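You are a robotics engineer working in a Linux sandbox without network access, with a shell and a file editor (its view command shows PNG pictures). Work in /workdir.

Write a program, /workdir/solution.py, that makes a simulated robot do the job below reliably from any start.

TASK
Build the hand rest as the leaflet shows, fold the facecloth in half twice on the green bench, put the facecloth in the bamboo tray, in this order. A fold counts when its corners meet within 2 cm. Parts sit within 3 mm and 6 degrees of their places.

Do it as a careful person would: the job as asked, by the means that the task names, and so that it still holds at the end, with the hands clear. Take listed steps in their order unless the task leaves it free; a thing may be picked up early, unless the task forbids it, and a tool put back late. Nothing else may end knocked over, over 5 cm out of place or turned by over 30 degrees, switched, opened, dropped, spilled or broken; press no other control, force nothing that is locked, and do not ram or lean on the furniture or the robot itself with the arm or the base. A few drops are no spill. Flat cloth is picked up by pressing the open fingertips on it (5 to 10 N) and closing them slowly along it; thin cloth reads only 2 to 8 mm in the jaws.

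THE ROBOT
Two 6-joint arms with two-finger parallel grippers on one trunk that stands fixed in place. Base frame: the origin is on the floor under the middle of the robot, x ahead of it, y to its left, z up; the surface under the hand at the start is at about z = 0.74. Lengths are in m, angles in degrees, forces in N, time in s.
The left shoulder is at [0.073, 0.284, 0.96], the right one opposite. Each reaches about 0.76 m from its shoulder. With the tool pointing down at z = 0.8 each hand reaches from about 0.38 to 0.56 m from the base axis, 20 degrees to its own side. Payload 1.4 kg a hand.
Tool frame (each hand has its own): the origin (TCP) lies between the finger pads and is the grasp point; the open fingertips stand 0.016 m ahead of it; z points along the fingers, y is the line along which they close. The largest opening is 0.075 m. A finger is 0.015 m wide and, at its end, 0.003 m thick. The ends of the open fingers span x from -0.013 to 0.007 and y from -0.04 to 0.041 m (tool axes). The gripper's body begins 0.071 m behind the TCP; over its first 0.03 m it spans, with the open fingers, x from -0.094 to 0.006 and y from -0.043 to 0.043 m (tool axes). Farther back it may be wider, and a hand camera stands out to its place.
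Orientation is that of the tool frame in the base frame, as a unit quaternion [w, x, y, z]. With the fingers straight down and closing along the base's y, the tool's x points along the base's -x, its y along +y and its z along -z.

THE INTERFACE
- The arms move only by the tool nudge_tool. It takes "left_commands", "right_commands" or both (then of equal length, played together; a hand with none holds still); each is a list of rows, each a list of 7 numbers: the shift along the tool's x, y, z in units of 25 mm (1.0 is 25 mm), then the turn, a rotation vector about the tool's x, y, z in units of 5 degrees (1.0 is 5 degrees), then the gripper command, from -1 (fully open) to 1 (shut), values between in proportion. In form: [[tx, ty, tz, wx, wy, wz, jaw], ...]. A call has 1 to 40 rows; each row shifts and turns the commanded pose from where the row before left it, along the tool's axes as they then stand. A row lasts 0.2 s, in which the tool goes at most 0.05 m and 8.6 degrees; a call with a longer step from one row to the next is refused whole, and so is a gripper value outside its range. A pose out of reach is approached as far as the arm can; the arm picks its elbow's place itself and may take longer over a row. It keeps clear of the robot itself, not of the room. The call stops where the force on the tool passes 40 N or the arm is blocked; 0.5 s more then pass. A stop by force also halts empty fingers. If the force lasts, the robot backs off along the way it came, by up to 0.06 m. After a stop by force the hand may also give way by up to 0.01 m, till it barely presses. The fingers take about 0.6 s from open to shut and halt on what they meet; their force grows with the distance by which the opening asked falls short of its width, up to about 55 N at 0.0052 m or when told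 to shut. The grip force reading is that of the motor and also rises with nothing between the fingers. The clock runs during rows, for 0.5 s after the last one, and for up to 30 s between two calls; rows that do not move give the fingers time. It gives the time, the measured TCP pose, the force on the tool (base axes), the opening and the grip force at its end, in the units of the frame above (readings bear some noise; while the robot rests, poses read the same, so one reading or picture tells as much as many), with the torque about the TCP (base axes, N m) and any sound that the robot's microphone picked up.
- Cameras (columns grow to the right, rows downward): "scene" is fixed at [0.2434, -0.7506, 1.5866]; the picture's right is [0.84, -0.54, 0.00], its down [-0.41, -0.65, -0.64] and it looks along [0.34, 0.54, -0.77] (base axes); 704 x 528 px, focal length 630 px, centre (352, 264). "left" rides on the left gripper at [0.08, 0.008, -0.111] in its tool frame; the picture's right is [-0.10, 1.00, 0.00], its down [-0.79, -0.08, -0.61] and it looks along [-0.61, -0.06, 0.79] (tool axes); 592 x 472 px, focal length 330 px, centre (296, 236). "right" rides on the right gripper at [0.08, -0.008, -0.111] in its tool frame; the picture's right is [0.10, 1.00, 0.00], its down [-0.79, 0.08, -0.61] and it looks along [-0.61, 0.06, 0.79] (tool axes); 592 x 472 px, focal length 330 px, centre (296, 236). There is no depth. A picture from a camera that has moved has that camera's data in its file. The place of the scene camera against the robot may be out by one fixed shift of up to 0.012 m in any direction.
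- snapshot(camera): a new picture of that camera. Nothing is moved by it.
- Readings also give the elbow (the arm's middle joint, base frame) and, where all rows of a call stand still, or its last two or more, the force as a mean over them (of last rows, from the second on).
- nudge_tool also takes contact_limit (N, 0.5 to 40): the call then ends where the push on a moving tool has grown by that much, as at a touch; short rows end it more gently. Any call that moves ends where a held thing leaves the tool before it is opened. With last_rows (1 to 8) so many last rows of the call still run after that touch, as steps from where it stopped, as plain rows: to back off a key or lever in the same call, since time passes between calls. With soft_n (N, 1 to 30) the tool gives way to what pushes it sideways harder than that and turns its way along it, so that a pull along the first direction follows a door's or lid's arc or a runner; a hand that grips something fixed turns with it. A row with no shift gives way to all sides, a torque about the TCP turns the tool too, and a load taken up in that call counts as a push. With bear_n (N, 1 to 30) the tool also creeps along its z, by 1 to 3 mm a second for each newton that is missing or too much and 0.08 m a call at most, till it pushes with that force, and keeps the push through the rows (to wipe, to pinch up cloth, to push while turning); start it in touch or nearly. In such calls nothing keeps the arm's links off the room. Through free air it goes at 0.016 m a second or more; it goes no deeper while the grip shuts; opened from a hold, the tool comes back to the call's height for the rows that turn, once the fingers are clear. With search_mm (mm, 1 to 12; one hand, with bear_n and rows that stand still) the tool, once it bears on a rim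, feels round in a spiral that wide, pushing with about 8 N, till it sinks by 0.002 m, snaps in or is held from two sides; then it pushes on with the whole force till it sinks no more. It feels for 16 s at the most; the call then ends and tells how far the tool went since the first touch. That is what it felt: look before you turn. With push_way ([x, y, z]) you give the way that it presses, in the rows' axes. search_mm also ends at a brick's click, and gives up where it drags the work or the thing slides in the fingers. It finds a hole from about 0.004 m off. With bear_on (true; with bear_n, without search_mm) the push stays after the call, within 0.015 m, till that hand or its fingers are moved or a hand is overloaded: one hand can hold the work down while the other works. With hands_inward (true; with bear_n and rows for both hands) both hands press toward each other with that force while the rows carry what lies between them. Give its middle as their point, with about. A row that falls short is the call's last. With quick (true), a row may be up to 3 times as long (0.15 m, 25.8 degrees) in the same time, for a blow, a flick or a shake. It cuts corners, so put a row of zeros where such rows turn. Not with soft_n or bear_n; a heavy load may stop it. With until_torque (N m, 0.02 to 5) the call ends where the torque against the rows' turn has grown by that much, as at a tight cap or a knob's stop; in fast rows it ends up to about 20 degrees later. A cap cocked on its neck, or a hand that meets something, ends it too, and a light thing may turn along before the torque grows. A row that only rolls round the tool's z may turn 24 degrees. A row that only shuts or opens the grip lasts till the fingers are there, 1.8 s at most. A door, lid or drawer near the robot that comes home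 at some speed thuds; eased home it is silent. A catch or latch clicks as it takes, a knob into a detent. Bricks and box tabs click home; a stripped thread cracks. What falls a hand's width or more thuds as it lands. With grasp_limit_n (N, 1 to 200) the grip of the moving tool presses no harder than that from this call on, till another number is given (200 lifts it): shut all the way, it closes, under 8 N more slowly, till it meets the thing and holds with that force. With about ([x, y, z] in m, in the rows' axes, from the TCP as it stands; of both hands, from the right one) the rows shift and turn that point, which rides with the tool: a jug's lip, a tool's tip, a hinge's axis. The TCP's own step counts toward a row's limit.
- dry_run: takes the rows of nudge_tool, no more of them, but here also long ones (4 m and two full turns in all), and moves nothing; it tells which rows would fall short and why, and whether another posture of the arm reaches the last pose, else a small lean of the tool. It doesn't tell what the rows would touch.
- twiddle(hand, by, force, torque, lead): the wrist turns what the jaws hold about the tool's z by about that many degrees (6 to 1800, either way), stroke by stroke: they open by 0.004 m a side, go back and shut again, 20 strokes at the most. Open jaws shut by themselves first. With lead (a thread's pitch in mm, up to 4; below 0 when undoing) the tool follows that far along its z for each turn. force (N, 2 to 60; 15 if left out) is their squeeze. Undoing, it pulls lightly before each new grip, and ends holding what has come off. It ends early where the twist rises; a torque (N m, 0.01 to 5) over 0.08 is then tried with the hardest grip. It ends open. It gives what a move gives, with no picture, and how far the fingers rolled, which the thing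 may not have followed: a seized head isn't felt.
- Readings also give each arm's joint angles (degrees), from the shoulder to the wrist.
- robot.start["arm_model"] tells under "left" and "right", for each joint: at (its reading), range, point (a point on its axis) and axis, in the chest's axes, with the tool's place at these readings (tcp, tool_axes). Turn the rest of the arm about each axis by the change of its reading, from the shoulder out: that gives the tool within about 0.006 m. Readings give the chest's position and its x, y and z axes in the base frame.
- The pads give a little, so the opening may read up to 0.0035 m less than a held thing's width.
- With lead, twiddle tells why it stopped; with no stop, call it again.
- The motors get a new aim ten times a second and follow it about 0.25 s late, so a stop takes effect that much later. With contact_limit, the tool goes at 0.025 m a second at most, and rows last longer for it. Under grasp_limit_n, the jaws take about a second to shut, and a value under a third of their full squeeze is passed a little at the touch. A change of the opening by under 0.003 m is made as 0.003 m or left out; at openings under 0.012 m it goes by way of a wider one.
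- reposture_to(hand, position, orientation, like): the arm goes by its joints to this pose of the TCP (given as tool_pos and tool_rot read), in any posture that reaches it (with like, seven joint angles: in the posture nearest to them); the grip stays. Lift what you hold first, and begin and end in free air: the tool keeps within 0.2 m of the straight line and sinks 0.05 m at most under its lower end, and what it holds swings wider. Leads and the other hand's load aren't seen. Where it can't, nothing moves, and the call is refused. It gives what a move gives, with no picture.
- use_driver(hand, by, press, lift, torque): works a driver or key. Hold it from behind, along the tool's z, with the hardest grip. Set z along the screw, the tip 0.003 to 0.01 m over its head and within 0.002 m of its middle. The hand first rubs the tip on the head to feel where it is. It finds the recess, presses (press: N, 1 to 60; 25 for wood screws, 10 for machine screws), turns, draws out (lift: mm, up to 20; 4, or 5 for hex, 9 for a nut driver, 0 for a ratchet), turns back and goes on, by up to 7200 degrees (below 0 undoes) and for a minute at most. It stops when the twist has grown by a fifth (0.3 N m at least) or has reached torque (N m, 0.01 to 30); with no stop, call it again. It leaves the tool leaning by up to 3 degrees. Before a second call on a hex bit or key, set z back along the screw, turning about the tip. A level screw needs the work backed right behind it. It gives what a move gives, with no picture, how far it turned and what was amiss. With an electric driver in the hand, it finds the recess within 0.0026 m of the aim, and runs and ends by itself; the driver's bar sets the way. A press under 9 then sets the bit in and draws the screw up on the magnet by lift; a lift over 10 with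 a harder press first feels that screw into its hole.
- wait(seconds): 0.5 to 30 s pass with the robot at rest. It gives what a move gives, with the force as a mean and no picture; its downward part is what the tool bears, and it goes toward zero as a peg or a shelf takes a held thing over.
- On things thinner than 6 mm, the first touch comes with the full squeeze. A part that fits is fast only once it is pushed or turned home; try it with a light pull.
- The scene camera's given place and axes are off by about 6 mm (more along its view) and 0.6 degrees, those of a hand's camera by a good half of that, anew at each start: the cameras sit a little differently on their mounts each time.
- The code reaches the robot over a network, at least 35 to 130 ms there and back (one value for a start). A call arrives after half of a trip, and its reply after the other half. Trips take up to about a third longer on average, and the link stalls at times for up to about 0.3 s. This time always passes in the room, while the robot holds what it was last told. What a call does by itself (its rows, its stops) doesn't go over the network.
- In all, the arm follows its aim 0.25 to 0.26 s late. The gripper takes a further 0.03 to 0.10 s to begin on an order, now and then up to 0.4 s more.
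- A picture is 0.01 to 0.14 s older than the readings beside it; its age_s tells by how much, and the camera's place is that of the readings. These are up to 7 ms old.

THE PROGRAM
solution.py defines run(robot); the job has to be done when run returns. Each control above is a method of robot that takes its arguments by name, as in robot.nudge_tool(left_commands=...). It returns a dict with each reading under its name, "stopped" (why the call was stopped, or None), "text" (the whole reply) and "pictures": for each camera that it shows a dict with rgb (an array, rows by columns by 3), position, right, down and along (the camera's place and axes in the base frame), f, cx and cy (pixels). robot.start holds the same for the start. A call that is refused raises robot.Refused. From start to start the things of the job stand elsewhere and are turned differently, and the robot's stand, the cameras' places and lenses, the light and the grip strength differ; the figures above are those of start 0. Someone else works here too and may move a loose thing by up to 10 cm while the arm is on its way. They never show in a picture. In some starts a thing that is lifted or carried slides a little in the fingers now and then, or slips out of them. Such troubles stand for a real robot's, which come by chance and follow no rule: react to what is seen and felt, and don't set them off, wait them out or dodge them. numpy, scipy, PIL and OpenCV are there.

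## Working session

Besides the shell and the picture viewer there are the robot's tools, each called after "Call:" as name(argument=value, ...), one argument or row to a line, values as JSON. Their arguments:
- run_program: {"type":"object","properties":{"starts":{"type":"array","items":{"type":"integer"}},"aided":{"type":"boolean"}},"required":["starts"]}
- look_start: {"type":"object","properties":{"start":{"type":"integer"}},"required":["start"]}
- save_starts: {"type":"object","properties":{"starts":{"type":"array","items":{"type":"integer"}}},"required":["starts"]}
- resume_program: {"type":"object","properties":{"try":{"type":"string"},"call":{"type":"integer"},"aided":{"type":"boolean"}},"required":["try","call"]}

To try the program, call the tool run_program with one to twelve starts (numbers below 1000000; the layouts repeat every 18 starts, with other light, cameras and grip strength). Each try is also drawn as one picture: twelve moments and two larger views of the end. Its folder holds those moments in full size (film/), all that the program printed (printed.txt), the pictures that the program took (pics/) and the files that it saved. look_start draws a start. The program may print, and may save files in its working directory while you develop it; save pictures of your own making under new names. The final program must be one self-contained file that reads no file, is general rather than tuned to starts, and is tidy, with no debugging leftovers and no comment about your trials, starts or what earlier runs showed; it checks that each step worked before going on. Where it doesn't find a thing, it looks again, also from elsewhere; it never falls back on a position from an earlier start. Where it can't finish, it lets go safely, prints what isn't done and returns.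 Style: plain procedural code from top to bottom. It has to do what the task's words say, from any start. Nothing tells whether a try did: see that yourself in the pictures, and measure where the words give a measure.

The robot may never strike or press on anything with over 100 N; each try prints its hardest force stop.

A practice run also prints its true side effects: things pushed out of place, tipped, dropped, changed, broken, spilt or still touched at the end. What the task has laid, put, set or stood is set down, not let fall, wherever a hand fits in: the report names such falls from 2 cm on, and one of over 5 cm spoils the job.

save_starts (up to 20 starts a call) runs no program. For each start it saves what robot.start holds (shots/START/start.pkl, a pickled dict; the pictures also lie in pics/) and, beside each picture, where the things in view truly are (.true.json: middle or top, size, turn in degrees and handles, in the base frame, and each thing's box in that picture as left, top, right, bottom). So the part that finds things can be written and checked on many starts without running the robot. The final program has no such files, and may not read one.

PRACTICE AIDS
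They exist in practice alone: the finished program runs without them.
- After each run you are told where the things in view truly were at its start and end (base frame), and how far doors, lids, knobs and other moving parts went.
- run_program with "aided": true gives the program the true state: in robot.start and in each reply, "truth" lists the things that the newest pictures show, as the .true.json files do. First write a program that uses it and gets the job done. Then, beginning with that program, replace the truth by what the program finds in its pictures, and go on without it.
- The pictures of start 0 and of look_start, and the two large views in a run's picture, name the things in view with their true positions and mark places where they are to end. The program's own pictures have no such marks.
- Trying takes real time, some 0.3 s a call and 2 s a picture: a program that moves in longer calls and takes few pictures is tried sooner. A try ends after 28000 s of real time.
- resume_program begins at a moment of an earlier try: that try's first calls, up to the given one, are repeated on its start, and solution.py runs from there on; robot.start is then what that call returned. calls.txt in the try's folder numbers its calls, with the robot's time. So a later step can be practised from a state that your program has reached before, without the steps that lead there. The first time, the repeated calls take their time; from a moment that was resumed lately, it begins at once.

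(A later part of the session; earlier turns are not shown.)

```bash
cd /workdir; cat src/i_then_fold.py src/j_stow.py src/k_job.py src/z_dev.py
```

```text
# ---------------------------------------------------------------- folding

# The first fold has its frame (x ahead, y left) at the near right corner of the strip that it makes. Its path: how far to the left
# and how high the held edge goes. ENDS: where the fingertips end, from the corners that they meet. The upper layer is laid
# a centimetre ahead of the lower one, which the longer way round the second crease then uses up.
LAY = ((0.005, 0.28), (0.055, 0.255), (0.098, 0.225), (0.155, 0.165), (0.2, 0.105), (0.155, 0.09), (0.105, 0.075))
ROLLS = dict(left=-20, right=30)
ENDS = dict(left=np.array([0.003, 0.018, 0.015]), right=np.array([0.029, 0.013, 0.015]))
# The second fold: the hands' height while they roll the crease on, the crease's radius, and how far from the far edge it is to stop.
ROLLING, CREASE, HALF = 0.066, 0.014, 0.153


def box_of(cloth):
    """The corners of the least rectangle round the cloth, in order."""
    box = cv2.boxPoints(cv2.minAreaRect(cloth["outline"][:, :2].astype(np.float32))).astype(float)
    box = np.column_stack([box, np.full(4, CLOTH_Z)])
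    return in_order(box if np.cross(box[1] - box[0], box[2] - box[1])[2] > 0 else box[::-1], 5)


def stops_of(F, out, z, width=SIDE - 2 * INSET):
    """Each hand's place and attitude in the first fold, with the held edge this far to the left and this high."""
    return {hand: (apply(F, [(SIDE + side * width) / 2, out, z]), heading_of(F[:3, 0]), 0, ROLLS[hand]) for hand, (side, _) in SIDES.items()}


def plan_drag(F):
    """Cost and length of the best pull toward the robot for a strip that lies at F, so that its far end is within easy reach."""
    yaw, best = heading_of(F[:3, 0]), (np.inf, 0.0)
    for drag in np.arange(0, 0.151, 0.015):
        far = F @ frame(np.eye(3), [SIDE - drag, 0, 0])
        cost = 3200 * drag ** 2 + bother("right", apply(far, [-0.015, INSET, 0.02]), yaw + 90, 30)
        if cost < best[0]:
            cost += bother("right", apply(far, [0.02, INSET, 0.04]), yaw + 90, 30) + bother("right", far[:3, 3], yaw + 45, 0, 17)
            best = min(best, (cost + bother("left", apply(far, [-0.015, SIDE / 2 - INSET, 0.02]), yaw - 90, 35), drag))
    return best


def strip_cost(F):
    """How awkward it is to make the first fold at F, and then the second."""
    yaw = heading_of(F[:3, 0])
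    cost = crowding(apply(F, [(a, b, 0) for a in np.linspace(0, SIDE, 5) for b in (0, 0.2)])) + 0.05 * (yaw - 5) ** 2
    for out, z in ((-0.015, 0.305), (0.195, 0.105), (0.0, 0.01)):
        stops = stops_of(F, out, z)
        cost += sum(bother(hand, *stop) for hand, stop in stops.items())
        cost += 4000 * max(0, 0.015 - apart({hand: leaning(hand, *stop) for hand, stop in stops.items()}))
    cost += 2 * bother("left", apply(F, [-0.005, 0.13, -0.005]), yaw - 90, 35, 12) + 2 * bother("right", apply(F, [0, 0.01, -0.005]), yaw + 90, 30, -12)
    return cost + plan_drag(F)[0]


def strip_place():
    """The best frame for the first fold, found in steps of a centimetre and five degrees."""
    known = {}

    def place(x, y, yaw):
        return frame(turn(UP, 5 * yaw), [0.01 * x, 0.01 * y, CLOTH_Z])

    def cost(step):
        if step not in known:
            known[step] = strip_cost(place(*step)) + 25 * max(0, 30 - step[0])
        return known[step]
    best = min([(x, y, 1) for x in (30, 33) for y in (-2, 4, 10, 16)], key=cost)
    for _ in range(20):
        best = min([best] + [tuple(best + sign * np.array(d)) for sign in (1, -1) for d in ((1, 0, 0), (0, 1, 0), (0, 0, 1), (1, 1, 0), (0, 1, -1))], key=cost)
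    log('strip', np.array(best), round(cost(best)), np.round(plan_drag(place(*best)), 3))  #dev
    return place(*best)


def hang(F, offs):
    """Lift the held edge till the cloth hangs free and swing it to where the first fold begins; gives the hands' distance, or None."""
    starts = {hand: tips(here(hand)) - offs[hand] for hand in HANDS}
    line, width = heading_of(starts["left"] - starts["right"]), np.linalg.norm((starts["left"] - starts["right"])[:2])
    ends, paths = stops_of(F, -0.018, 0.305, width), {hand: [] for hand in HANDS}
    for s, t in ((0.02, 0), (0.1, 0), (0.25, 0), (0.6, 0), (0.9, 0), (1, 0.2), (1, 0.4), (1, 0.6), (1, 0.8), (1, 1)):
        p = starts["right"] + (ends["right"][0] - starts["right"]) * [t, t, s]
        across = way(line + t * wrap(heading_of(F[:3, 0]) - line))
        for hand, (_, heading, pitch, roll) in ends.items():
            paths[hand].append((p + offs[hand] + width * across * (hand == "left"), facing(hand) + t * wrap(heading - facing(hand)), pitch, t * roll))
    return width if carry(paths, 0.12) else None


def come_down(ends):
    """Bring the fingertips of both hands exactly to these places."""
    for _ in range(2):
        glide({hand: [shifted(S["aim"][hand], end - tips(here(hand)))] for hand, end in ends.items()}, 0.04)
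    log('  miss', [(mm(ends[hand] - tips(here(hand))).tolist(), opening(hand)) for hand in ends])  #dev
    cshow('over'); snap('right', 'landing')  #dev


def land_first(F, offs):
    """Bring the held corners down on the lower ones; False if these are not seen.
    Only the right hand sees its mark to the end; a mark that is not seen is taken to be as far off as the other."""
    ahead, left, stops = F[:3, 0], F[:3, 1], stops_of(F, 0, 0)
    marks = {hand: apply(F, [SIDE * (hand == "left"), 0.01, 0]) + offs[hand] for hand in HANDS}
    sighted = set()
    for back, z, hands, reach in ((0.03, 0.04, HANDS, 0.07), (0.009, 0.016, ["right"], 0.05), (0, 0, ["right"], 0.025)):
        seen = {hand: outermost(look(hand), marks[hand], unit(left - SIDES[hand][0] * ahead), reach, 0.004) for hand in hands}
        log('  marks', [(None if p is None else mm(p - marks[hand])[:2].tolist(), opening(hand)) for hand, p in seen.items()])  #dev
        seen = {hand: p for hand, p in seen.items() if p is not None}
        sighted |= set(seen)
        moved = next((p - marks[hand] for hand, p in seen.items()), 0)
        marks = {hand: seen.get(hand, mark + moved * (hand not in sighted)) for hand, mark in marks.items()}
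        ends = {hand: mark + F[:3, :3] @ ENDS[hand] for hand, mark in marks.items()}
        if back and not carry({hand: [(end + back * left + z * UP, *stops[hand][1:])] for hand, end in ends.items()}, 0.07):
            return False
    if "right" in sighted:
        come_down(ends)
    return "right" in sighted


def first_fold(cloth):
    """Hang the spread cloth by its near corners, swing it a quarter round, lay half of it out to the left and bring the rest back
    over it, so that a strip lies lengthwise ahead; gives where it then lies."""
    corners, F = in_order(four_corners(cloth)), strip_place()
    options = dict(toward=axes_of(corners)[1])
    offs = seize_pair(corners, (45, 45, 35), plan_pair(corners)[1], left=options, right=options)
    if not offs:
        return cloth["middle"]
    cshow('pinched')  #dev
    for _ in range(3):
        width = hang(F, offs)
        cshow('hang')  #dev
        rows = [stops_of(F, out, z, width or 0) for out, z in LAY]
        if not (width and carry({hand: [(stops[hand][0] + offs[hand], *stops[hand][1:]) for stops in rows] for hand in HANDS}, 0.09)):
            break
        cshow('laid')  #dev
        if land_first(F, offs):
            let_go(HANDS, -F[:3, 1])
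            return apply(F, [SIDE / 2, SIDE / 4, 0])
        if not all(map(holds_cloth, HANDS)):
            break
    set_down(HANDS)
    return apply(F, [SIDE / 2, SIDE / 4, 0])


def under(hand, heading):
    """A frame on the cloth beneath a hand's fingertips."""
    return frame(turn(UP, heading), tips(here(hand)) * [1, 1, 0] + CLOTH_Z * UP)


def see_crease(F):
    """How far the strip's far edge lies ahead of F and of the crease behind it, and its right edge; each None if it is not seen."""
    view = look("right")
    snap('left', 'crease')  #dev
    cloth, eye = cloth_in(chart(view)), apply(inverse(F), view["T"][:3, 3])
    far, rear = (cloth and border(cloth, F, *side) for side in ((0, -0.01, 0.06), (180, -0.08, 0.01)))
    if not (far and rear):
        return far and far[0], None, None
    slant = np.arctan2(eye[0] + rear[0], eye[2])
    length = far[0] + rear[0] - CREASE * (np.tan(slant) + 1 / np.cos(slant) - np.pi / 2)
    side = border(cloth, F, -90, 0.03 - rear[0], far[0] - 0.015)
    log('  crease z %d far %d/%d rear %d/%d D %d' % (1000 * (tips(here('right'))[2] - CLOTH_Z), 1000 * far[0], far[1], 1000 * rear[0], rear[1], 1000 * length), side and 'side %d/%d' % (1000 * side[0], side[1]), opening('left'), opening('right'))  #dev
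    return far[0], length, side


def land_second(heading, across, inset, attitudes):
    """Roll the crease on till it halves the strip, then lay the held end on the far one; False if the crease is not seen or the hold is lost.
    across: the way from the right hand to the left one; inset: how far from the right edge the right hand holds."""
    def step(F, ahead, left, z):
        ends = dict(right=apply(F, [ahead, left, z]), left=apply(F, across + [ahead, left, z]))
        lags = {hand: tips(S["aim"][hand]) - tips(pose(hand)) for hand in HANDS}
        return carry({hand: [(end + lags[hand], *attitudes[hand])] for hand, end in ends.items()}, 0.06) and ends

    def aside(side, at):
        return inset - side[0] + at * np.tan(np.radians(side[1])) if side else 0.0
    for gain in (1.5, 2, 2, 2, 2):
        F = under("right", heading)
        far, length, side = see_crease(F)
        if length is None:
            if not step(F, 0.01, 0, ROLLING - 0.01):
                return False
            continue
        lacking = max(min(length - HALF, (far - 0.056) / gain), 0)
        if lacking < 0.003:
            break
        if not step(F, gain * lacking, aside(side, gain * lacking), ROLLING):
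            return False
    if length is None:
        return False
    left = aside(side, far)
    if not step(F, 2 * lacking + 0.018, left, 0.036):
        return False
    cshow('low')  #dev
    end, F = apply(F, [far, left, 0]), under("right", heading)
    side, end = see_crease(F)[2], apply(inverse(F), end)
    ends = step(F, end[0] - 0.024, np.clip(aside(side, end[0]), end[1] - 0.008, end[1] + 0.008) if side else end[1], 0.02)
    if ends:
        come_down(ends)
    return bool(ends)


def second_fold(cloth):
    """Pinch both layers at the strip's two near corners, draw it nearer and take them over onto the far ones; gives where it then lies."""
    corners = box_of(cloth)
    ahead, left = axes_of(corners)
    drag = plan_drag(frame(turn(UP, heading_of(ahead)), corners[0]))[1]
    beside = leaning("left", corners[3] + 0.01 * ahead - 0.03 * left, heading_of(-left), 35)
    offs = seize_pair(corners, (45, 45, 45), beside, right=dict(toward=left, leeway=0, grip=GRIPS[2]),
                      left=dict(toward=-left, leeway=0, grip=dict(GRIPS[2], least=0.001)))
    if not offs:
        return cloth["middle"]
    cshow('pinched')  #dev
    starts = {hand: under(hand, 0)[:3, 3] for hand in HANDS}
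    held = cloth_in(chart(look("right")))
    edge = held and border(held, under("right", heading_of(ahead)), -90, 0.035, 0.12)
    inset = np.clip(edge[0] - 0.05 * np.tan(np.radians(edge[1])), 0.005, 0.04) if edge else INSET
    attitudes = {hand: (heading_of(-side * left), np.degrees(np.arcsin(-side * here(hand)[:3, 2] @ left))) for hand, (side, _) in SIDES.items()}
    far = corners[1] + offs["right"] * [1, 1, 0] - max(drag - 0.03, 0) * ahead
    length = (far - starts["right"]) @ ahead
    lift = [(0, 0.04 + 0.3 * drag), (0, 0.055 + drag)] if drag else [(0.01, 0.025), (0.05, 0.06)]
    arc = lift + [(max(length - 0.19, 0), 0.075 + 0.35 * drag), (length - 0.15, 0.1), (length - 0.125, 0.095), (length - 0.105, ROLLING + 0.004)]
    across = np.array([(offs["left"] - offs["right"]) @ ahead, (starts["left"] - starts["right"]) @ left + 0.005, 0])
    log('  drag', drag, round(length, 3), mm(across), [round(a[1]) for a in attitudes.values()], 'inset', mm([inset]), edge)  #dev
    laid = carry({hand: [(starts[hand] + s * ahead + z * UP, *attitudes[hand]) for s, z in arc] for hand in HANDS}, 0.08)
    cshow('laid')  #dev
    if laid and land_second(heading_of(ahead), across, inset, attitudes):
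        let_go(HANDS, ahead)
    else:
        set_down(HANDS)
    return far - SIDE / 4 * (ahead - left)


# ---------------------------------------------------------------- the folded cloth into the tray

STOW_PATH = ((-0.125, 0.24), (-0.125, 0.2), (-0.1, 0.165), (-0.06, 0.13), (-0.015, 0.09), (0.035, 0.048), (0.07, 0.018))


def well():
    return tray() @ frame(np.eye(3), [*WELL_MIDDLE, WELL_FLOOR])


def plan_stow(hand, behind):
    """The diagonal of the well along which the hanging cloth is best laid, and the stops on the way.
    behind: degrees from the tool's heading to where the cloth lay."""
    plans = []
    for diagonal in range(45, 360, 90):
        onward = way(heading_of(well()[:3, 0]) + diagonal)
        heading = heading_of(-onward) - behind
        for tip in (0, 12, 24):
            stops = [(well()[:3, 3] + s * onward + z * UP, heading, 0, -np.sign(behind) * tip) for s, z in STOW_PATH]
            poses = [leaning(hand, *stop) for stop in stops[1::2] + stops[-1:]]
            flaps = np.array([p + s * np.cross(UP, onward) - 0.07 * UP for p, *_ in stops[:4] for s in (-0.09, -0.05, 0.05, 0.09)])
            cost = 0.3 * tip + 1500 * max(0, 0.015 - gap_to(flaps, *rest_box()))
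            cost += 15 * max(0, 5 - min(slack(hand, T) for T in poses)) + np.degrees(np.arccos(min(1, -poses[-1][2, 2]))) / 2
            cost += 3 * max(0, *[abs(wrap(heading - heading_of(stop[0] - S["arm"][hand]["base"]))) - 105 for stop in stops])
            poses.append(shifted(poses[-1], 0.02 * onward))
            cost += 3000 * max(0, 0.018 - min(gap_to(apply(T, gripper_points(0.05)), *rest_box()) for T in poses))
            plans.append((cost, onward, stops))
    log('  stow', [round(p[0]) for p in plans])  #dev
    return min(plans, key=lambda plan: plan[0])[1:]


def stow(hand, cloth):
    """Pinch all four layers where the cloth's corners meet, lift it, take it over and lay it out in the well;
    gives where it then lies."""
    corners = box_of(cloth)
    ahead, left = axes_of(corners)
    inward = unit(left - ahead)
    if seize(hand, corners[1], inward, (0, 0), 30, GRIPS[4]) is None:
        return cloth["middle"]
    cshow('pinched'); snap('right', 'held')  #dev
    onward, stops = plan_stow(hand, wrap(heading_of(inward) - facing(hand)))
    start, end, base = tips(here(hand)), stops[0][0], S["arm"][hand]["base"]
    top = start + 0.06 * inward
    top = top - max(0, np.linalg.norm((top - base)[:2]) - 0.48) * unit((top - base) * [1, 1, 0]) + 0.225 * UP
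    over_rest = beyond(np.linspace(top, end, 20), *rest_box()).min() < 0.07
    twists = wrap(facing(hand) - heading_of(top - base)), wrap(stops[0][1] - heading_of(end - base))
    path = [(start + (top - start) * s, facing(hand)) for s in (0.25, 0.5, 0.75, 1.0)]
    for s in np.linspace(0, 1, 7):
        p = top + s * (end - top)
        p[2] = BENCH_Z + 0.32 if over_rest else p[2]
        path.append((p, heading_of(p - base) + twists[0] + s * (twists[1] - twists[0]), 0, s * stops[0][3]))
    carry({hand: path}, 0.1)
    log('  lifted', opening(hand), over_rest); cshow('hang')  #dev
    carry({hand: stops}, 0.07)
    log('  laid', opening(hand), mm(tips(here(hand)) - stops[-1][0])); cshow('laid'); snap('right', 'held')  #dev
    let_go([hand], onward, 0.0, 0.05)
    return well()[:3, 3]


# ---------------------------------------------------------------- the job

# For the strip and the packet: the bounds of its length along the open side, of its width at the far end,
# and of the notches that a corner out of place leaves at the near and the far end of the open side.
BOUNDS = {1: np.array([[0.303, 0.3175], [0.143, 0.152], [0, 0.0155], [0, 0.012]]),
          2: np.array([[0.1565, 0.166], [0.15, 0.165], [0, 0.016], [0, 0.012]])}


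def misfit(cloth, folds):
    """By how much the outline departs from that of a cloth whose corners meet."""
    corners = box_of(cloth)
    x, y, _ = apply(inverse(frame(turn(UP, heading_of(axes_of(corners)[0])), corners[0])), cloth["outline"]).T

    def span(along, across, first):
        slices = [along[np.abs(across - at) < 0.002] for at in first + np.arange(0, 0.031, 0.0025)]
        return np.mean([np.ptp(part) if len(part) else 0.0 for part in slices])
    sizes = np.array([span(x, y, 0.018), span(y, x, x.max() - 0.055), *np.linalg.norm(cloth["outline"] - corners[:2, None], axis=2).min(1)])
    low, high = BOUNDS[folds].T
    log('FIT', folds, mm(sizes[:3]), mm(sizes[3:]), mm([x.max(), y.max()]))  #dev
    return max(*(low - sizes), *(sizes - high), x.max() - high[0] - 0.007, y.max() - high[1] - 0.006)


def in_well(cloth):
    return beyond(cloth["outline"], well(), WELL_SIZE).max() < 0.012


def flatten(cloth):
    """Spread the cloth till it is ready to be folded; one that will not spread is shaken out by one corner after another."""
    for step in range(1, 28):
        cshow('state')  #dev
        where = spread_out(cloth)
        if where is None:
            return cloth
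        cloth = survey(where)
        if step % 9 == 0 and cloth["area"] < 0.75 * SIDE ** 2:
            hand = HANDS[step // 9 % 2]
            cloth = survey(shake_out(hand, cloth, in_order(four_corners(cloth))[SIDES[hand][1]], 2))
    raise Unfinished("the facecloth would not lie flat")


def fold_twice(cloth):
    """Fold the cloth and check each fold; one whose corners do not meet is opened and made anew."""
    for attempt in range(8):
        leeway = 0.001 * attempt
        if S['now']['t'] > S.get('until', 1e9): break  #dev
        cloth = survey(first_fold(flatten(cloth)))
        cshow('folded')  #dev
        for _ in range(3):
            if S.get('trial') and S.get('shaken'): break  #dev
            if misfit(cloth, 1) < leeway:
                cloth = survey(second_fold(cloth))
                cshow('folded')  #dev
        if misfit(cloth, 2) < leeway and not S.get('trial'):
            return cloth
        for _ in range(3):
            if S['now']['t'] > S.get('until', 1e9) + 100: break  #dev
            corners = box_of(cloth)
            if cloth["area"] < 0.38 * SIDE ** 2:
                S['shaken'] = True  #dev
                cloth = survey(shake_out("right", cloth, corners[1], 4))
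            elif misfit(cloth, 1) < 0.03:
                cloth = survey(turn_back(cloth, corners[0]))
            else:
                break
            cshow('undone')  #dev
    raise Unfinished("the folds did not come out right")


def put_in_tray(hand, cloth):
    for _ in range(4):
        park(other(hand))
        overview(hand)
        cloth = survey(stow(hand, cloth))
        cshow('stowed'); log('OUT', mm([beyond(cloth["outline"], well(), WELL_SIZE).max()]))  #dev
        if misfit(cloth, 2) > 0.03:
            raise Unfinished("the facecloth fell open")
        if in_well(cloth):
            return
    raise Unfinished("the facecloth does not lie in the well")


def clear_hands():
    """Set down whatever is held and take both hands out of the way."""
    set_down([hand for hand in HANDS if S["jaw"][hand] == 0 and 0.001 < opening(hand) < 0.015])
    for hand in HANDS:
        if S["jaw"][hand] == 0 and opening(hand) > 0.015:
            move(hand, shifted(S["aim"][hand], (BENCH_Z - tips(here(hand))[2]) * UP), speed=0.025, contact_limit=6)
            set_jaws(hand, min(opening(hand) + 0.014, MAX_OPENING), 3)
            rise(hand, 0.06)
        park(hand)


def run(robot):
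    begin(robot)
    dev_begin(robot)  #dev
    start_filter(robot.start)
    S.update(loose=[], glimpsed=[], mistaken=[], built={}, bamboo={}, bench=0, cloth=None, pulls=0, skims=0)
    dev_group()  #dev
    to_do = ["build the hand rest", "fold the facecloth twice", "put the facecloth in the tray"]
    try:
        view = find_tray(robot.start)
        hand = view["hand"]
        note_parts(view)
        note_bench(chart(view))
        if S.get('skip'): park(hand); meet_tray(other(hand)); fold_twice(survey()); return  #dev
        build_hand_rest(hand)
        to_do.pop(0)
        park(hand)
        meet_tray(other(hand))
        cloth = fold_twice(survey())
        to_do.pop(0)
        put_in_tray(hand, cloth)
        to_do.pop(0)
    except (Unfinished, robot.Refused) as reason:
        print("Not done: %s (%s)." % (", ".join(to_do), reason))
        log('FAILED', reason)  #dev
    except Exception:  #dev
        import traceback; log('FAILED', traceback.format_exc()[-700:])  #dev
    clear_hands()
    cshow('end')  #dev


# ---------------------------------------------------------------- dev only
import pickle, time, os
np.set_printoptions(precision=4, suppress=True, linewidth=200)
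NAME = {'leg': 'brass leg', 'bridge': 'walnut bridge', 'cushion': 'wrist cushion'}

def truth(name, key='centre'):
    return [t for t in S.get('truth') or [] if t['name'] == NAME.get(name, name) and key in t]

def tframe(t): return frame(turn(UP, t['yaw']), t['centre'])

def log(*a):
    with open('log.txt', 'a') as f: print(f"[{S['now']['t']:6.1f}]", *a, file=f)

def slim(r): return {k: v for k, v in r.items() if k not in ('pictures', 'truth', 'arm_model')}

class Spy:
    def __init__(self, robot):
        self.r = robot; self.Refused = robot.Refused; self.start = robot.start; self.n = 0
        if 'arm_model' not in self.start:
            self.start = dict(self.start, arm_model=pickle.load(open('/workdir/shots/0/start.pkl', 'rb'))['arm_model'])
    def snapshot(self, camera):
        r = self.r.snapshot(camera=camera); self.n += 1
        if 'truth' in r: S['truth'] = r['truth']
        import inspect as _inspect
        tag = S.pop('tag', None) or [f.function for f in _inspect.stack(0)[1:] if f.function not in ('look', 'snap', '<listcomp>', '<dictcomp>')][0]
        keep = {k: S[k] for k in S if k not in ('robot', 'now', 'truth', 'arm', 'views')}
        p = dict(r['pictures'][camera]); p['rgb'] = np.asarray(p['rgb'], np.uint8)
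        pickle.dump(dict(pic=p, cam=camera, tag=tag, truth=r.get('truth'), now=slim(S['now']), S=keep), open(f'snap_{self.n:03d}_{camera}_{tag}.pkl', 'wb'))
        return r
    def __getattr__(self, name):
        def call(**kw):
            r = getattr(self.r, name)(**kw)
            with open('calls.pkl', 'ab') as f: pickle.dump(dict(name=name, kw=kw, reply=slim(r), aim=dict(S['aim'])), f)
            return r
        return call

def snap(cam, tag=''):
    S['tag'] = tag
    return S['robot'].snapshot(camera=cam)['pictures'][cam]

def dev_begin(robot):
    spy = Spy(robot); begin(spy); S['truth'] = robot.start.get('truth')

def show(tag, hand):
    r = S['now']
    D = inverse(S['aim'][hand]) @ pose(hand)
    log(f"{tag:10s} {hand[0]} p={here(hand)[:3,3] if 'x' in S else pose(hand)[:3,3]} err={((pose(hand)[:3,3]-S['aim'][hand][:3,3])*1000).round(1)} rot={np.degrees(rotvec(D[:3,:3])).round(1)} F={r[hand+'_contact_force']} open={r[hand+'_opening']} ff={r[hand+'_finger_force']} stop={r['stopped']}")

def mm(x): return (np.array(x) * [1000, 1000, 1000, 57.3, 57.3, 57.3][:len(x)]).round(1)

def in_tray(kind):
    t = truth('bamboo tray')
    if not t: return []
    T = tframe(t[0])
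    return [(mm(apply(inverse(T), p['centre'])).tolist(), round(wrap(p['yaw'] - t[0]['yaw'], 180)), p.get('tilt')) for p in truth(kind)]

def off_truth(kind, T):
    t = truth('bamboo tray')
    if not t or not truth(kind): return ''
    mine = apply(inverse(tray()), T[:3, 3])
    return 'err ' + str(mm(min((mine - apply(inverse(tframe(t[0])), p['centre']) for p in truth(kind)), key=np.linalg.norm)))

def cloth():
    t = truth('facecloth')
    return t[0] if t else None

def cshow(tag, cam='scene'):
    if not S.get('truth'): return
    snap(cam, tag); c = cloth()
    if c:
        C = np.array(c['own_corners'])
        log('TRUTH', tag, 'open', c.get('lies_open'), 'top', c.get('top_z'), (C * 1000).round().astype(int).tolist(), 'sides', (np.linalg.norm(C - np.roll(C, -1, 0), axis=1) * 1000).round().astype(int).tolist(), {k: v for k, v in c.items() if k not in ('name', 'box', 'corners', 'centre', 'top_z', 'own_corners', 'lies_open')} or '')
    return c

def prepare(robot):
    dev_begin(robot); start_filter(S['robot'].start)
    S.update(loose=[], glimpsed=[], mistaken=[], built={}, bamboo={}, bench=0, cloth=None, pulls=0)
    view = find_tray(S['robot'].start); note_parts(view); first = view['hand']
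    note_bench(chart(view))
    park(first)
    meet_tray(other(first))
    return first

def log_cut(reply):
    import re
    why = re.findall(r'\(row \d+: ([^)]*)\)', reply['text'])[:1] or str(reply['stopped'])[:90]
    if 'force on the tool changed' not in str(why) and S.get('cut') != str(why)[:25] + str(int(reply['t'] / 8)):
        S['cut'] = str(why)[:25] + str(int(reply['t'] / 8)); log('  cut short:', why)

def revive(robot, folder, t=None):
    import glob
    dev_begin(robot)
    rs = [pickle.load(open(f, 'rb')) for f in sorted(glob.glob('/workdir/runs/' + folder + '/snap_*'))]
    r = [r for r in rs if r['now']['t'] <= S['now']['t'] + 0.3][-1]
    S.update(r['S']); S['truth'] = r['truth']

def vlog(*a):
    if S.get('verbose'): log(*a)

def next_params():
    L = open('/workdir/exp/queue.txt').read().splitlines()
    open('/workdir/exp/queue.txt', 'w').write('\n'.join(L[1:]))
    P = eval('dict(' + L[0] + ')'); revive(P.pop('robot', None) or S['pending'], P['src']); log('PARAMS', L[0])
    return P

def box_log(c):
    log('BOX', mm(np.linalg.norm(box_of(c) - np.roll(box_of(c), 1, 0), axis=1)[:2]), round(c['area'], 4))

def dev_group():
    g = 'AB'[int(round(10 * (S['now']['left_joint angles'][0] + S['now']['right_joint angles'][1]))) % 2]
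    log('GROUP', g)
    S['skip'] = True; S['trial'] = True; S['until'] = 640
    S['skims'] = int(g == 'A')
```

```bash
cd /workdir; cat src/c_things.py src/d_calib.py src/f_reach.py
```

```text
# ---------------------------------------------------------------- the kit (each frame in the middle of its part)

BENCH_Z = 0.74
TRAY_SIZE = (0.235, 0.286, 0.022)
WELL_SIZE, WELL_MIDDLE, WELL_FLOOR = (0.219, 0.209), (0.0, -0.031), -0.004
HOLES, HOLE_WIDTH = ((-0.0697, 0.1105), (0.0697, 0.1105)), 0.0243
POCKETS, POCKET_SIZE = ((-0.0507, 0.0), (0.0507, 0.0)), (0.0813, 0.0396)
SIZE = dict(leg=(0.0228, 0.0228, 0.070), bridge=(0.198, 0.0495, 0.019), cushion=(0.080, 0.038, 0.024))

TRAY_EDGES = join(
    edge(ring(TRAY_SIZE[:2], 0.0115, 0.0099)), edge(ring((0.234, 0.2855), 0.0115, -0.011), facing=1),
    edge(ring(WELL_SIZE, 0.006, 0.0098, WELL_MIDDLE), bright=1),
    *[edge(ring((HOLE_WIDTH, HOLE_WIDTH), HOLE_WIDTH / 2, 0.0095, hole), bright=1) for hole in HOLES])
TOP_EDGES = dict(bridge=join(*[edge(ring(POCKET_SIZE, 0.0, 0.008, pocket, 0.003), bright=1) for pocket in POCKETS]),
                 cushion=edge(ring(SIZE["cushion"][:2], 0.003, -0.007, step=0.003), facing=1, bright=-1))


def body(size, layers):
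    """Points on a convex part, from its layers: height, inset and corner radius."""
    angles = [way(a) for a in np.arange(0, 360, 10) + 5]
    return np.array([np.sign(d) * [size[0] / 2 - inset - r, size[1] / 2 - inset - r, 0] + r * d + z * UP
                     for z, inset, r in layers for d in angles])


SURFACE = dict(
    leg=body(SIZE["leg"], [(s * z, inset, 0.0114 - inset) for s in (-1, 1) for z, inset in ((0.035, 0.0015), (0.0335, 0))]),
    bridge=body(SIZE["bridge"], [(-0.0095, 0, 0.005), (0.0088, 0, 0.005), (0.0095, 0.0007, 0.0043)]),
    cushion=body(SIZE["cushion"], [(-0.0115, 0.0002, 0.003), (-0.007, 0, 0.003), (0.006, 0.0006, 0.006),
                                   (0.009, 0.0015, 0.005), (0.011, 0.004, 0.003), (0.0117, 0.007, 0.0)]))


def edges_of(kind, squeeze=1.0):
    """The edges of a part as a function of the eye's place; squeeze: the share of its width left in a grip."""
    scale = np.array([1.0, squeeze, 1.0])

    def edges(eye):
        outline = silhouette(SURFACE[kind] * scale, eye, 0.002 if kind == "leg" else 0.003)
        if kind in TOP_EDGES and eye[2] > 0.02:
            return join(outline, dict(TOP_EDGES[kind], p=TOP_EDGES[kind]["p"] * scale))
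        return outline
    return edges


# The places in the order of the leaflet: the part, its middle in the tray's frame and how deep it sinks in.
SEATS = [("leg", (*HOLES[0], 0.031), 0.015), ("leg", (*HOLES[1], 0.031), 0.015), ("bridge", (0.0, HOLES[0][1], 0.065), 0.0105),
         ("cushion", (POCKETS[0][0], HOLES[0][1], 0.081), 0.0055), ("cushion", (POCKETS[1][0], HOLES[0][1], 0.081), 0.0055)]
TRAY_BOXES = [((0, 0.108, 0), (0.235, 0.070, 0.022)), ((0, -0.139, 0), (0.235, 0.008, 0.022)), ((0, 0, -0.0075), (0.235, 0.286, 0.007)),
              ((-0.1135, 0, 0), (0.008, 0.286, 0.022)), ((0.1135, 0, 0), (0.008, 0.286, 0.022))]
REST_BOX = ((0.0, HOLES[0][1], 0.041), (*SIZE["bridge"][:2], 0.104))


# ---------------------------------------------------------------- where the hands truly are
# A Kalman filter keeps, for each arm, the errors of its joint readings, of its base, of its camera's mount and
# a rest that changes with the posture; and the tray's place. Every picture of the tray improves them.

JOINTS, BASE, MOUNT, REST = slice(0, 6), slice(6, 9), slice(9, 15), slice(15, 21)
ARM = dict(left=slice(0, 21), right=slice(21, 42))
TRAY = slice(42, 45)
REST_DOUBT = spread(0.0015, 0.0015, 0.0015, 0.3, 0.3, 0.3)
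FIT_DOUBT = spread(0.0003, 0.0003, 0.0004, 0.12, 0.12, 0.05)


def true_pose(hand, T, x=None):
    """Where the tool is when it reads T."""
    x = (S["x"] if x is None else x)[ARM[hand]]
    T, rest = bent(hand, T, x[JOINTS]), nudge(x[REST])
    return frame(rest[:3, :3] @ T[:3, :3], T[:3, 3] + x[BASE] + rest[:3, 3])


def reading_for(hand, goal):
    """What the tool reads when it truly is at goal."""
    T = goal
    for _ in range(3):
        T = goal @ inverse(true_pose(hand, T)) @ T
    return T


def here(hand):
    return true_pose(hand, pose(hand))


def mount(hand, x=None):
    return S["mount"][hand] @ nudge((S["x"] if x is None else x)[ARM[hand]][MOUNT])


def tray(x=None):
    px, py, yaw = (S["x"] if x is None else x)[TRAY]
    return frame(turn(UP, np.degrees(yaw)), [px, py, BENCH_Z + TRAY_SIZE[2] / 2])


def loosen(part, doubt, keep=1.0):
    """Let a part of the filter's state fade toward zero and grow less sure."""
    S["x"][part] *= keep
    S["P"][part, :] *= keep
    S["P"][:, part] *= keep
    S["P"][part, part] += doubt


def sensitivity(place, x):
    """How the pose place(x) changes with each entry of the state."""
    T = place(x)
    return np.column_stack([offset(T, place(x + 1e-6 * e)) / 1e-6 for e in np.eye(len(x))])


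def learn(view, edges, place, blockers=(), start=None, need=0.6, hop=0.0, tries=10):
    """Fit a shape whose pose in the camera should be place(state); a good fit improves the state."""
    x, P = S["x"], S["P"]
    H = sensitivity(place, x)
    doubt, T = H @ P @ H.T + FIT_DOUBT, view["T"] @ place(x)
    fit = best_fit(view, edges, T, doubt, blockers, tries, max(0.85, need), hop=hop) if start is None else \
        fit_edges(view, edges, start, doubt, blockers, (2.5, 1.5, 1.0), T)
    fit["good"] = fit["share"] > need and fit["count"] >= 40
    if fit["good"]:
        gain = P @ H.T @ np.linalg.inv(doubt)
        error = offset(T, fit["T"])
        wanted = place(x) @ nudge(H @ gain @ error + offset(T @ nudge(error), fit["T"]))
        S["x"] = x + gain @ error
        S["x"] = S["x"] + gain @ offset(place(S["x"]), wanted)
        S["P"] = P - gain @ (doubt - fit["doubt"]) @ gain.T
    return fit


def start_filter(start):
    arm_doubt = np.concatenate([np.full(6, np.radians(2.3)) ** 2, np.full(3, 0.008) ** 2,
                                np.diag(spread(0.002, 0.002, 0.0035, 0.2, 0.2, 0.2)), np.diag(REST_DOUBT)])
    S["x"], S["P"] = np.zeros(45), np.diag(np.concatenate([arm_doubt, arm_doubt, np.ones(3)]))
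    S["mount"] = {hand: inverse(pose(hand)) @ view_of(start["pictures"][hand])["T"] for hand in HANDS}
    S["looked"], S["fingers seen"] = {hand: pose(hand) for hand in HANDS}, {hand: False for hand in HANDS}


def placed(view):
    """Give a hand's picture the best known place of its camera."""
    view["tool"] = true_pose(view["hand"], view["read"])
    view["T"] = view["tool"] @ mount(view["hand"])
    return view


def hand_view(hand, picture):
    moved = offset(S["looked"][hand], pose(hand))
    keep = np.exp(-np.linalg.norm(moved[:3]) / 0.25 - np.linalg.norm(moved[3:]) / 1.2 - 0.01)
    first = ARM[hand].start
    loosen(slice(first + REST.start, first + REST.stop), (1 - keep ** 2) * REST_DOUBT, keep)
    S["looked"][hand] = pose(hand)
    view = dict(view_of(picture), hand=hand, read=pose(hand))
    if not S["fingers seen"][hand] and opening(hand) > 0.07:
        S["fingers seen"][hand] = learn(dict(view, T=S["mount"][hand]), finger_edges(opening(hand)),
                                        lambda x: inverse(mount(hand, x)), need=0.9)["good"]
    mask_gripper(view, mount(hand), opening(hand))
    return placed(view)


def look(hand):
    return hand_view(hand, S["robot"].snapshot(camera=hand)["pictures"][hand])


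def see_tray(view, blockers=(), start=None, need=0.7, tries=10):
    """Fit the tray in a hand's picture and learn from it."""
    hand = view["hand"]
    loosen(TRAY, np.diag([0.0002, 0.0002, 0.001]) ** 2)
    fit = learn(view, TRAY_EDGES, lambda x: inverse(true_pose(hand, view["read"], x) @ mount(hand, x)) @ tray(x),
                blockers, start, need, 0.007, tries)
    placed(view)
    return fit


def feel_bench(hand, height):
    """Learn from fingertips that bear on something at this height."""
    def tip_height(x):
        return apply(true_pose(hand, pose(hand), x), [0, 0, TIP])[2]
    H = np.array([tip_height(S["x"] + 1e-6 * e) - tip_height(S["x"]) for e in np.eye(len(S["x"]))]) / 1e-6
    gain = S["P"] @ H / (H @ S["P"] @ H + 0.004 ** 2)
    S["x"] = S["x"] + gain * (height - tip_height(S["x"]))
    S["P"] = S["P"] - np.outer(gain, H @ S["P"])


# ---------------------------------------------------------------- moving among things

def box_points(low, high, step):
    grid = np.stack(np.meshgrid(*[np.linspace(a, b, int((b - a) / step) + 2) for a, b in zip(low, high)]), -1).reshape(-1, 3)
    return grid[(np.isclose(grid, low) | np.isclose(grid, high)).any(1)]


FINGER_POINTS = np.vstack([FINGER_OUT[:1], FINGER_IN[:2], walk(FINGER_OUT, 0.008)[0], walk(FINGER_IN, 0.008)[0]])
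BODY_POINTS = np.vstack([box_points((-0.094, -0.055, -0.10), (0.008, 0.055, -0.071), 0.022),
                         box_points((-0.08, -0.036, -0.21), (-0.008, 0.036, -0.13), 0.04),
                         box_points((0.03, -0.025, -0.135), (0.10, 0.025, -0.095), 0.03)])


def gripper_points(width):
    finger = FINGER_POINTS + [0, width / 2, 0]
    return np.vstack([finger, finger * [1, -1, 1], BODY_POINTS])


OPEN_GRIPPER = gripper_points(MAX_OPENING)


def slack(hand, T, width=MAX_OPENING):
    """Degrees left to the nearest joint stop; a nearly straight arm and the robot's own stand count as stops."""
    arm, (q, stretch), points = S["arm"][hand], joints(hand, T), apply(T, gripper_points(width))
    q = q - np.degrees(S["x"][ARM[hand]][JOINTS]) * [arm["sign"], 1, 1, 1, arm["sign"], arm["sign"]]
    stand = np.maximum(np.maximum(points[:, 0] - 0.167, points[:, 2] - 0.877), np.abs(points[:, 1]) - 0.425).min()
    column = np.linalg.norm(points[:, :2] - arm["base"][:2], axis=1).min() - 0.078
    elbow = 150 + 16 * ramp(T[2, 3], 0.9, 0.84) - q[2]
    return min((q - arm["range"][:, 0]).min(), (arm["range"][:, 1] - q).min(), elbow, 1000 * min(stretch - 0.008, stand, column))


def within_reach(hand, T):
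    """T, with the tool leaning outward as little as the arm needs to get there."""
    axis = way(heading_of(T[:3, 3] - S["arm"][hand]["base"]) - 90)
    options = [frame(turn(axis, lean) @ T[:3, :3], T[:3, 3]) for lean in range(0, 43, 3)]
    return max(options, key=lambda P: min(slack(hand, P), 3.0))


def rest_box():
    """The room that the finished hand rest takes up."""
    return tray() @ frame(np.eye(3), REST_BOX[0]), REST_BOX[1]


def obstacles(but=None):
    if not S["bamboo"]:
        return []
    parts = [rest_box()] if len(S["built"]) == len(SEATS) else part_boxes(but)
    return parts + [(tray() @ frame(np.eye(3), middle), size) for middle, size in TRAY_BOXES]


def gap_to(points, B, size):
    gap = np.abs((points - B[:3, 3]) @ B[:3, :3]) - np.array(size) / 2
    return (np.linalg.norm(np.maximum(gap, 0), axis=1) + np.minimum(gap.max(1), 0)).min()


def clearance(points, boxes):
    """The least distance from these points to the boxes and the bench."""
    return min([points[:, 2].min() - BENCH_Z] + [gap_to(points, *box) for box in boxes])


def go(hand, *goals, **options):
    """Straight legs to true poses."""
    return move(hand, *[reading_for(hand, goal) for goal in goals], **options)


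def travel(hand, goal, load=None, width=None, speed=0.2, but=None):
    """Rise as little as is needed to clear everything, swing over, and come down to goal."""
    boxes, points = obstacles(but), gripper_points(max(S["jaw"][hand], opening(hand), width or 0))
    if S["cloth"]:
        boxes.append((frame(np.eye(3), S["cloth"]["middle"]), (0.36, 0.36, 0.07)))
    points = points if load is None else np.vstack([points, load])
    for _ in range(3):
        start, sag = here(hand), max((S["aim"][hand] - pose(hand))[2, 3], 0)
        for height in np.arange(min(start[2, 3], goal[2, 3]), 1.2, 0.01):
            A, B = (within_reach(hand, shifted(T, UP * (height - T[2, 3]))) if height > T[2, 3] else T for T in (start, goal))
            path = sweep(hand, A, B)
            checks = [blend(P, Q, s) for P, Q in zip([A] + path, path) for s in (0, 0.5, 1)]
            if all(clearance(apply(T, points), boxes) > 0.014 + sag for T in checks):
                break
        A, B = reading_for(hand, A), reading_for(hand, B)
        if height > start[2, 3] and width and start[2, 3] < BENCH_Z + 0.06:
            move(hand, A, speed=speed)
        reply = move(hand, *[A][:int(height > start[2, 3])], *sweep(hand, A, B), speed=speed, width=width)
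        if not (reply["short"] or reply["stopped"]) or np.linalg.norm(pose(hand)[:3, 3] - B[:3, 3]) < 0.02:
            return go(hand, goal, speed=speed) if height > goal[2, 3] else reply
    return reply


def correct(hand, goal):
    """Add what the soft arm still lacks of goal to its command."""
    miss = offset(pose(hand), reading_for(hand, goal))
    return move(hand, S["aim"][hand] @ nudge(miss), speed=0.06)


def settle(hand, goal, within=0.0012, tries=3):
    for _ in range(tries):
        miss = offset(here(hand), goal)
        if np.linalg.norm(miss[:3]) + 0.04 * np.linalg.norm(miss[3:]) < within or correct(hand, goal)["stopped"]:
            break


def ease_off(hand):
    """Take the push off what the hand bears on: a stop on touch sets its command to where it is."""
    for _ in range(3):
        if move(hand, shifted(S["aim"][hand], -0.008 * UP), speed=0.02, contact_limit=0.5)["stopped"]:
            break


def rise(hand, height, speed=0.08):
    """Lift straight up by at least about this much."""
    top = pose(hand)[2, 3] + height
    for _ in range(4):
        if pose(hand)[2, 3] < top - 0.006:
            reply = move(hand, shifted(S["aim"][hand], (top - pose(hand)[2, 3]) * UP), speed=speed)
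            if reply["stopped"] or reply["short"]:
                break


def vantage(hand, target, distance, swing=0.0):
    """A pose from which the hand's camera sees target above the fingers, or as near to one as the arm gets."""
    base, options = S["arm"][hand]["base"], []
    for more in np.arange(0, 0.3, 0.03):
        for pitch in range(-20, 45, 5):
            T = down_pose([0, 0, 0], heading_of(target - base) + swing, pitch)
            T = shifted(T, target - apply(T @ S["mount"][hand], (distance + more) * unit([0, -0.27, 1])))
            room = min(slack(hand, T) - 8, 500 * (np.linalg.norm((T[:3, 3] - base)[:2]) - 0.16), 500 * (T[0, 3] - 0.16))
            options.append((abs(pitch) + 300 * more - 20 * min(room, 0), T))
    return min(options, key=lambda option: option[0])[1]


def parking(hand):
    base = S["arm"][hand]["base"]
    heading = 45 * np.sign(base[1])
    return down_pose(base * [1, 1, 0] + 0.24 * way(heading) + 0.97 * UP, heading)


def park(hand):
    if np.linalg.norm(here(hand)[:3, 3] - parking(hand)[:3, 3]) > 0.04:
        travel(hand, parking(hand), width=MAX_OPENING, speed=0.25)


def other(hand):
    return HANDS[1 - HANDS.index(hand)]
```

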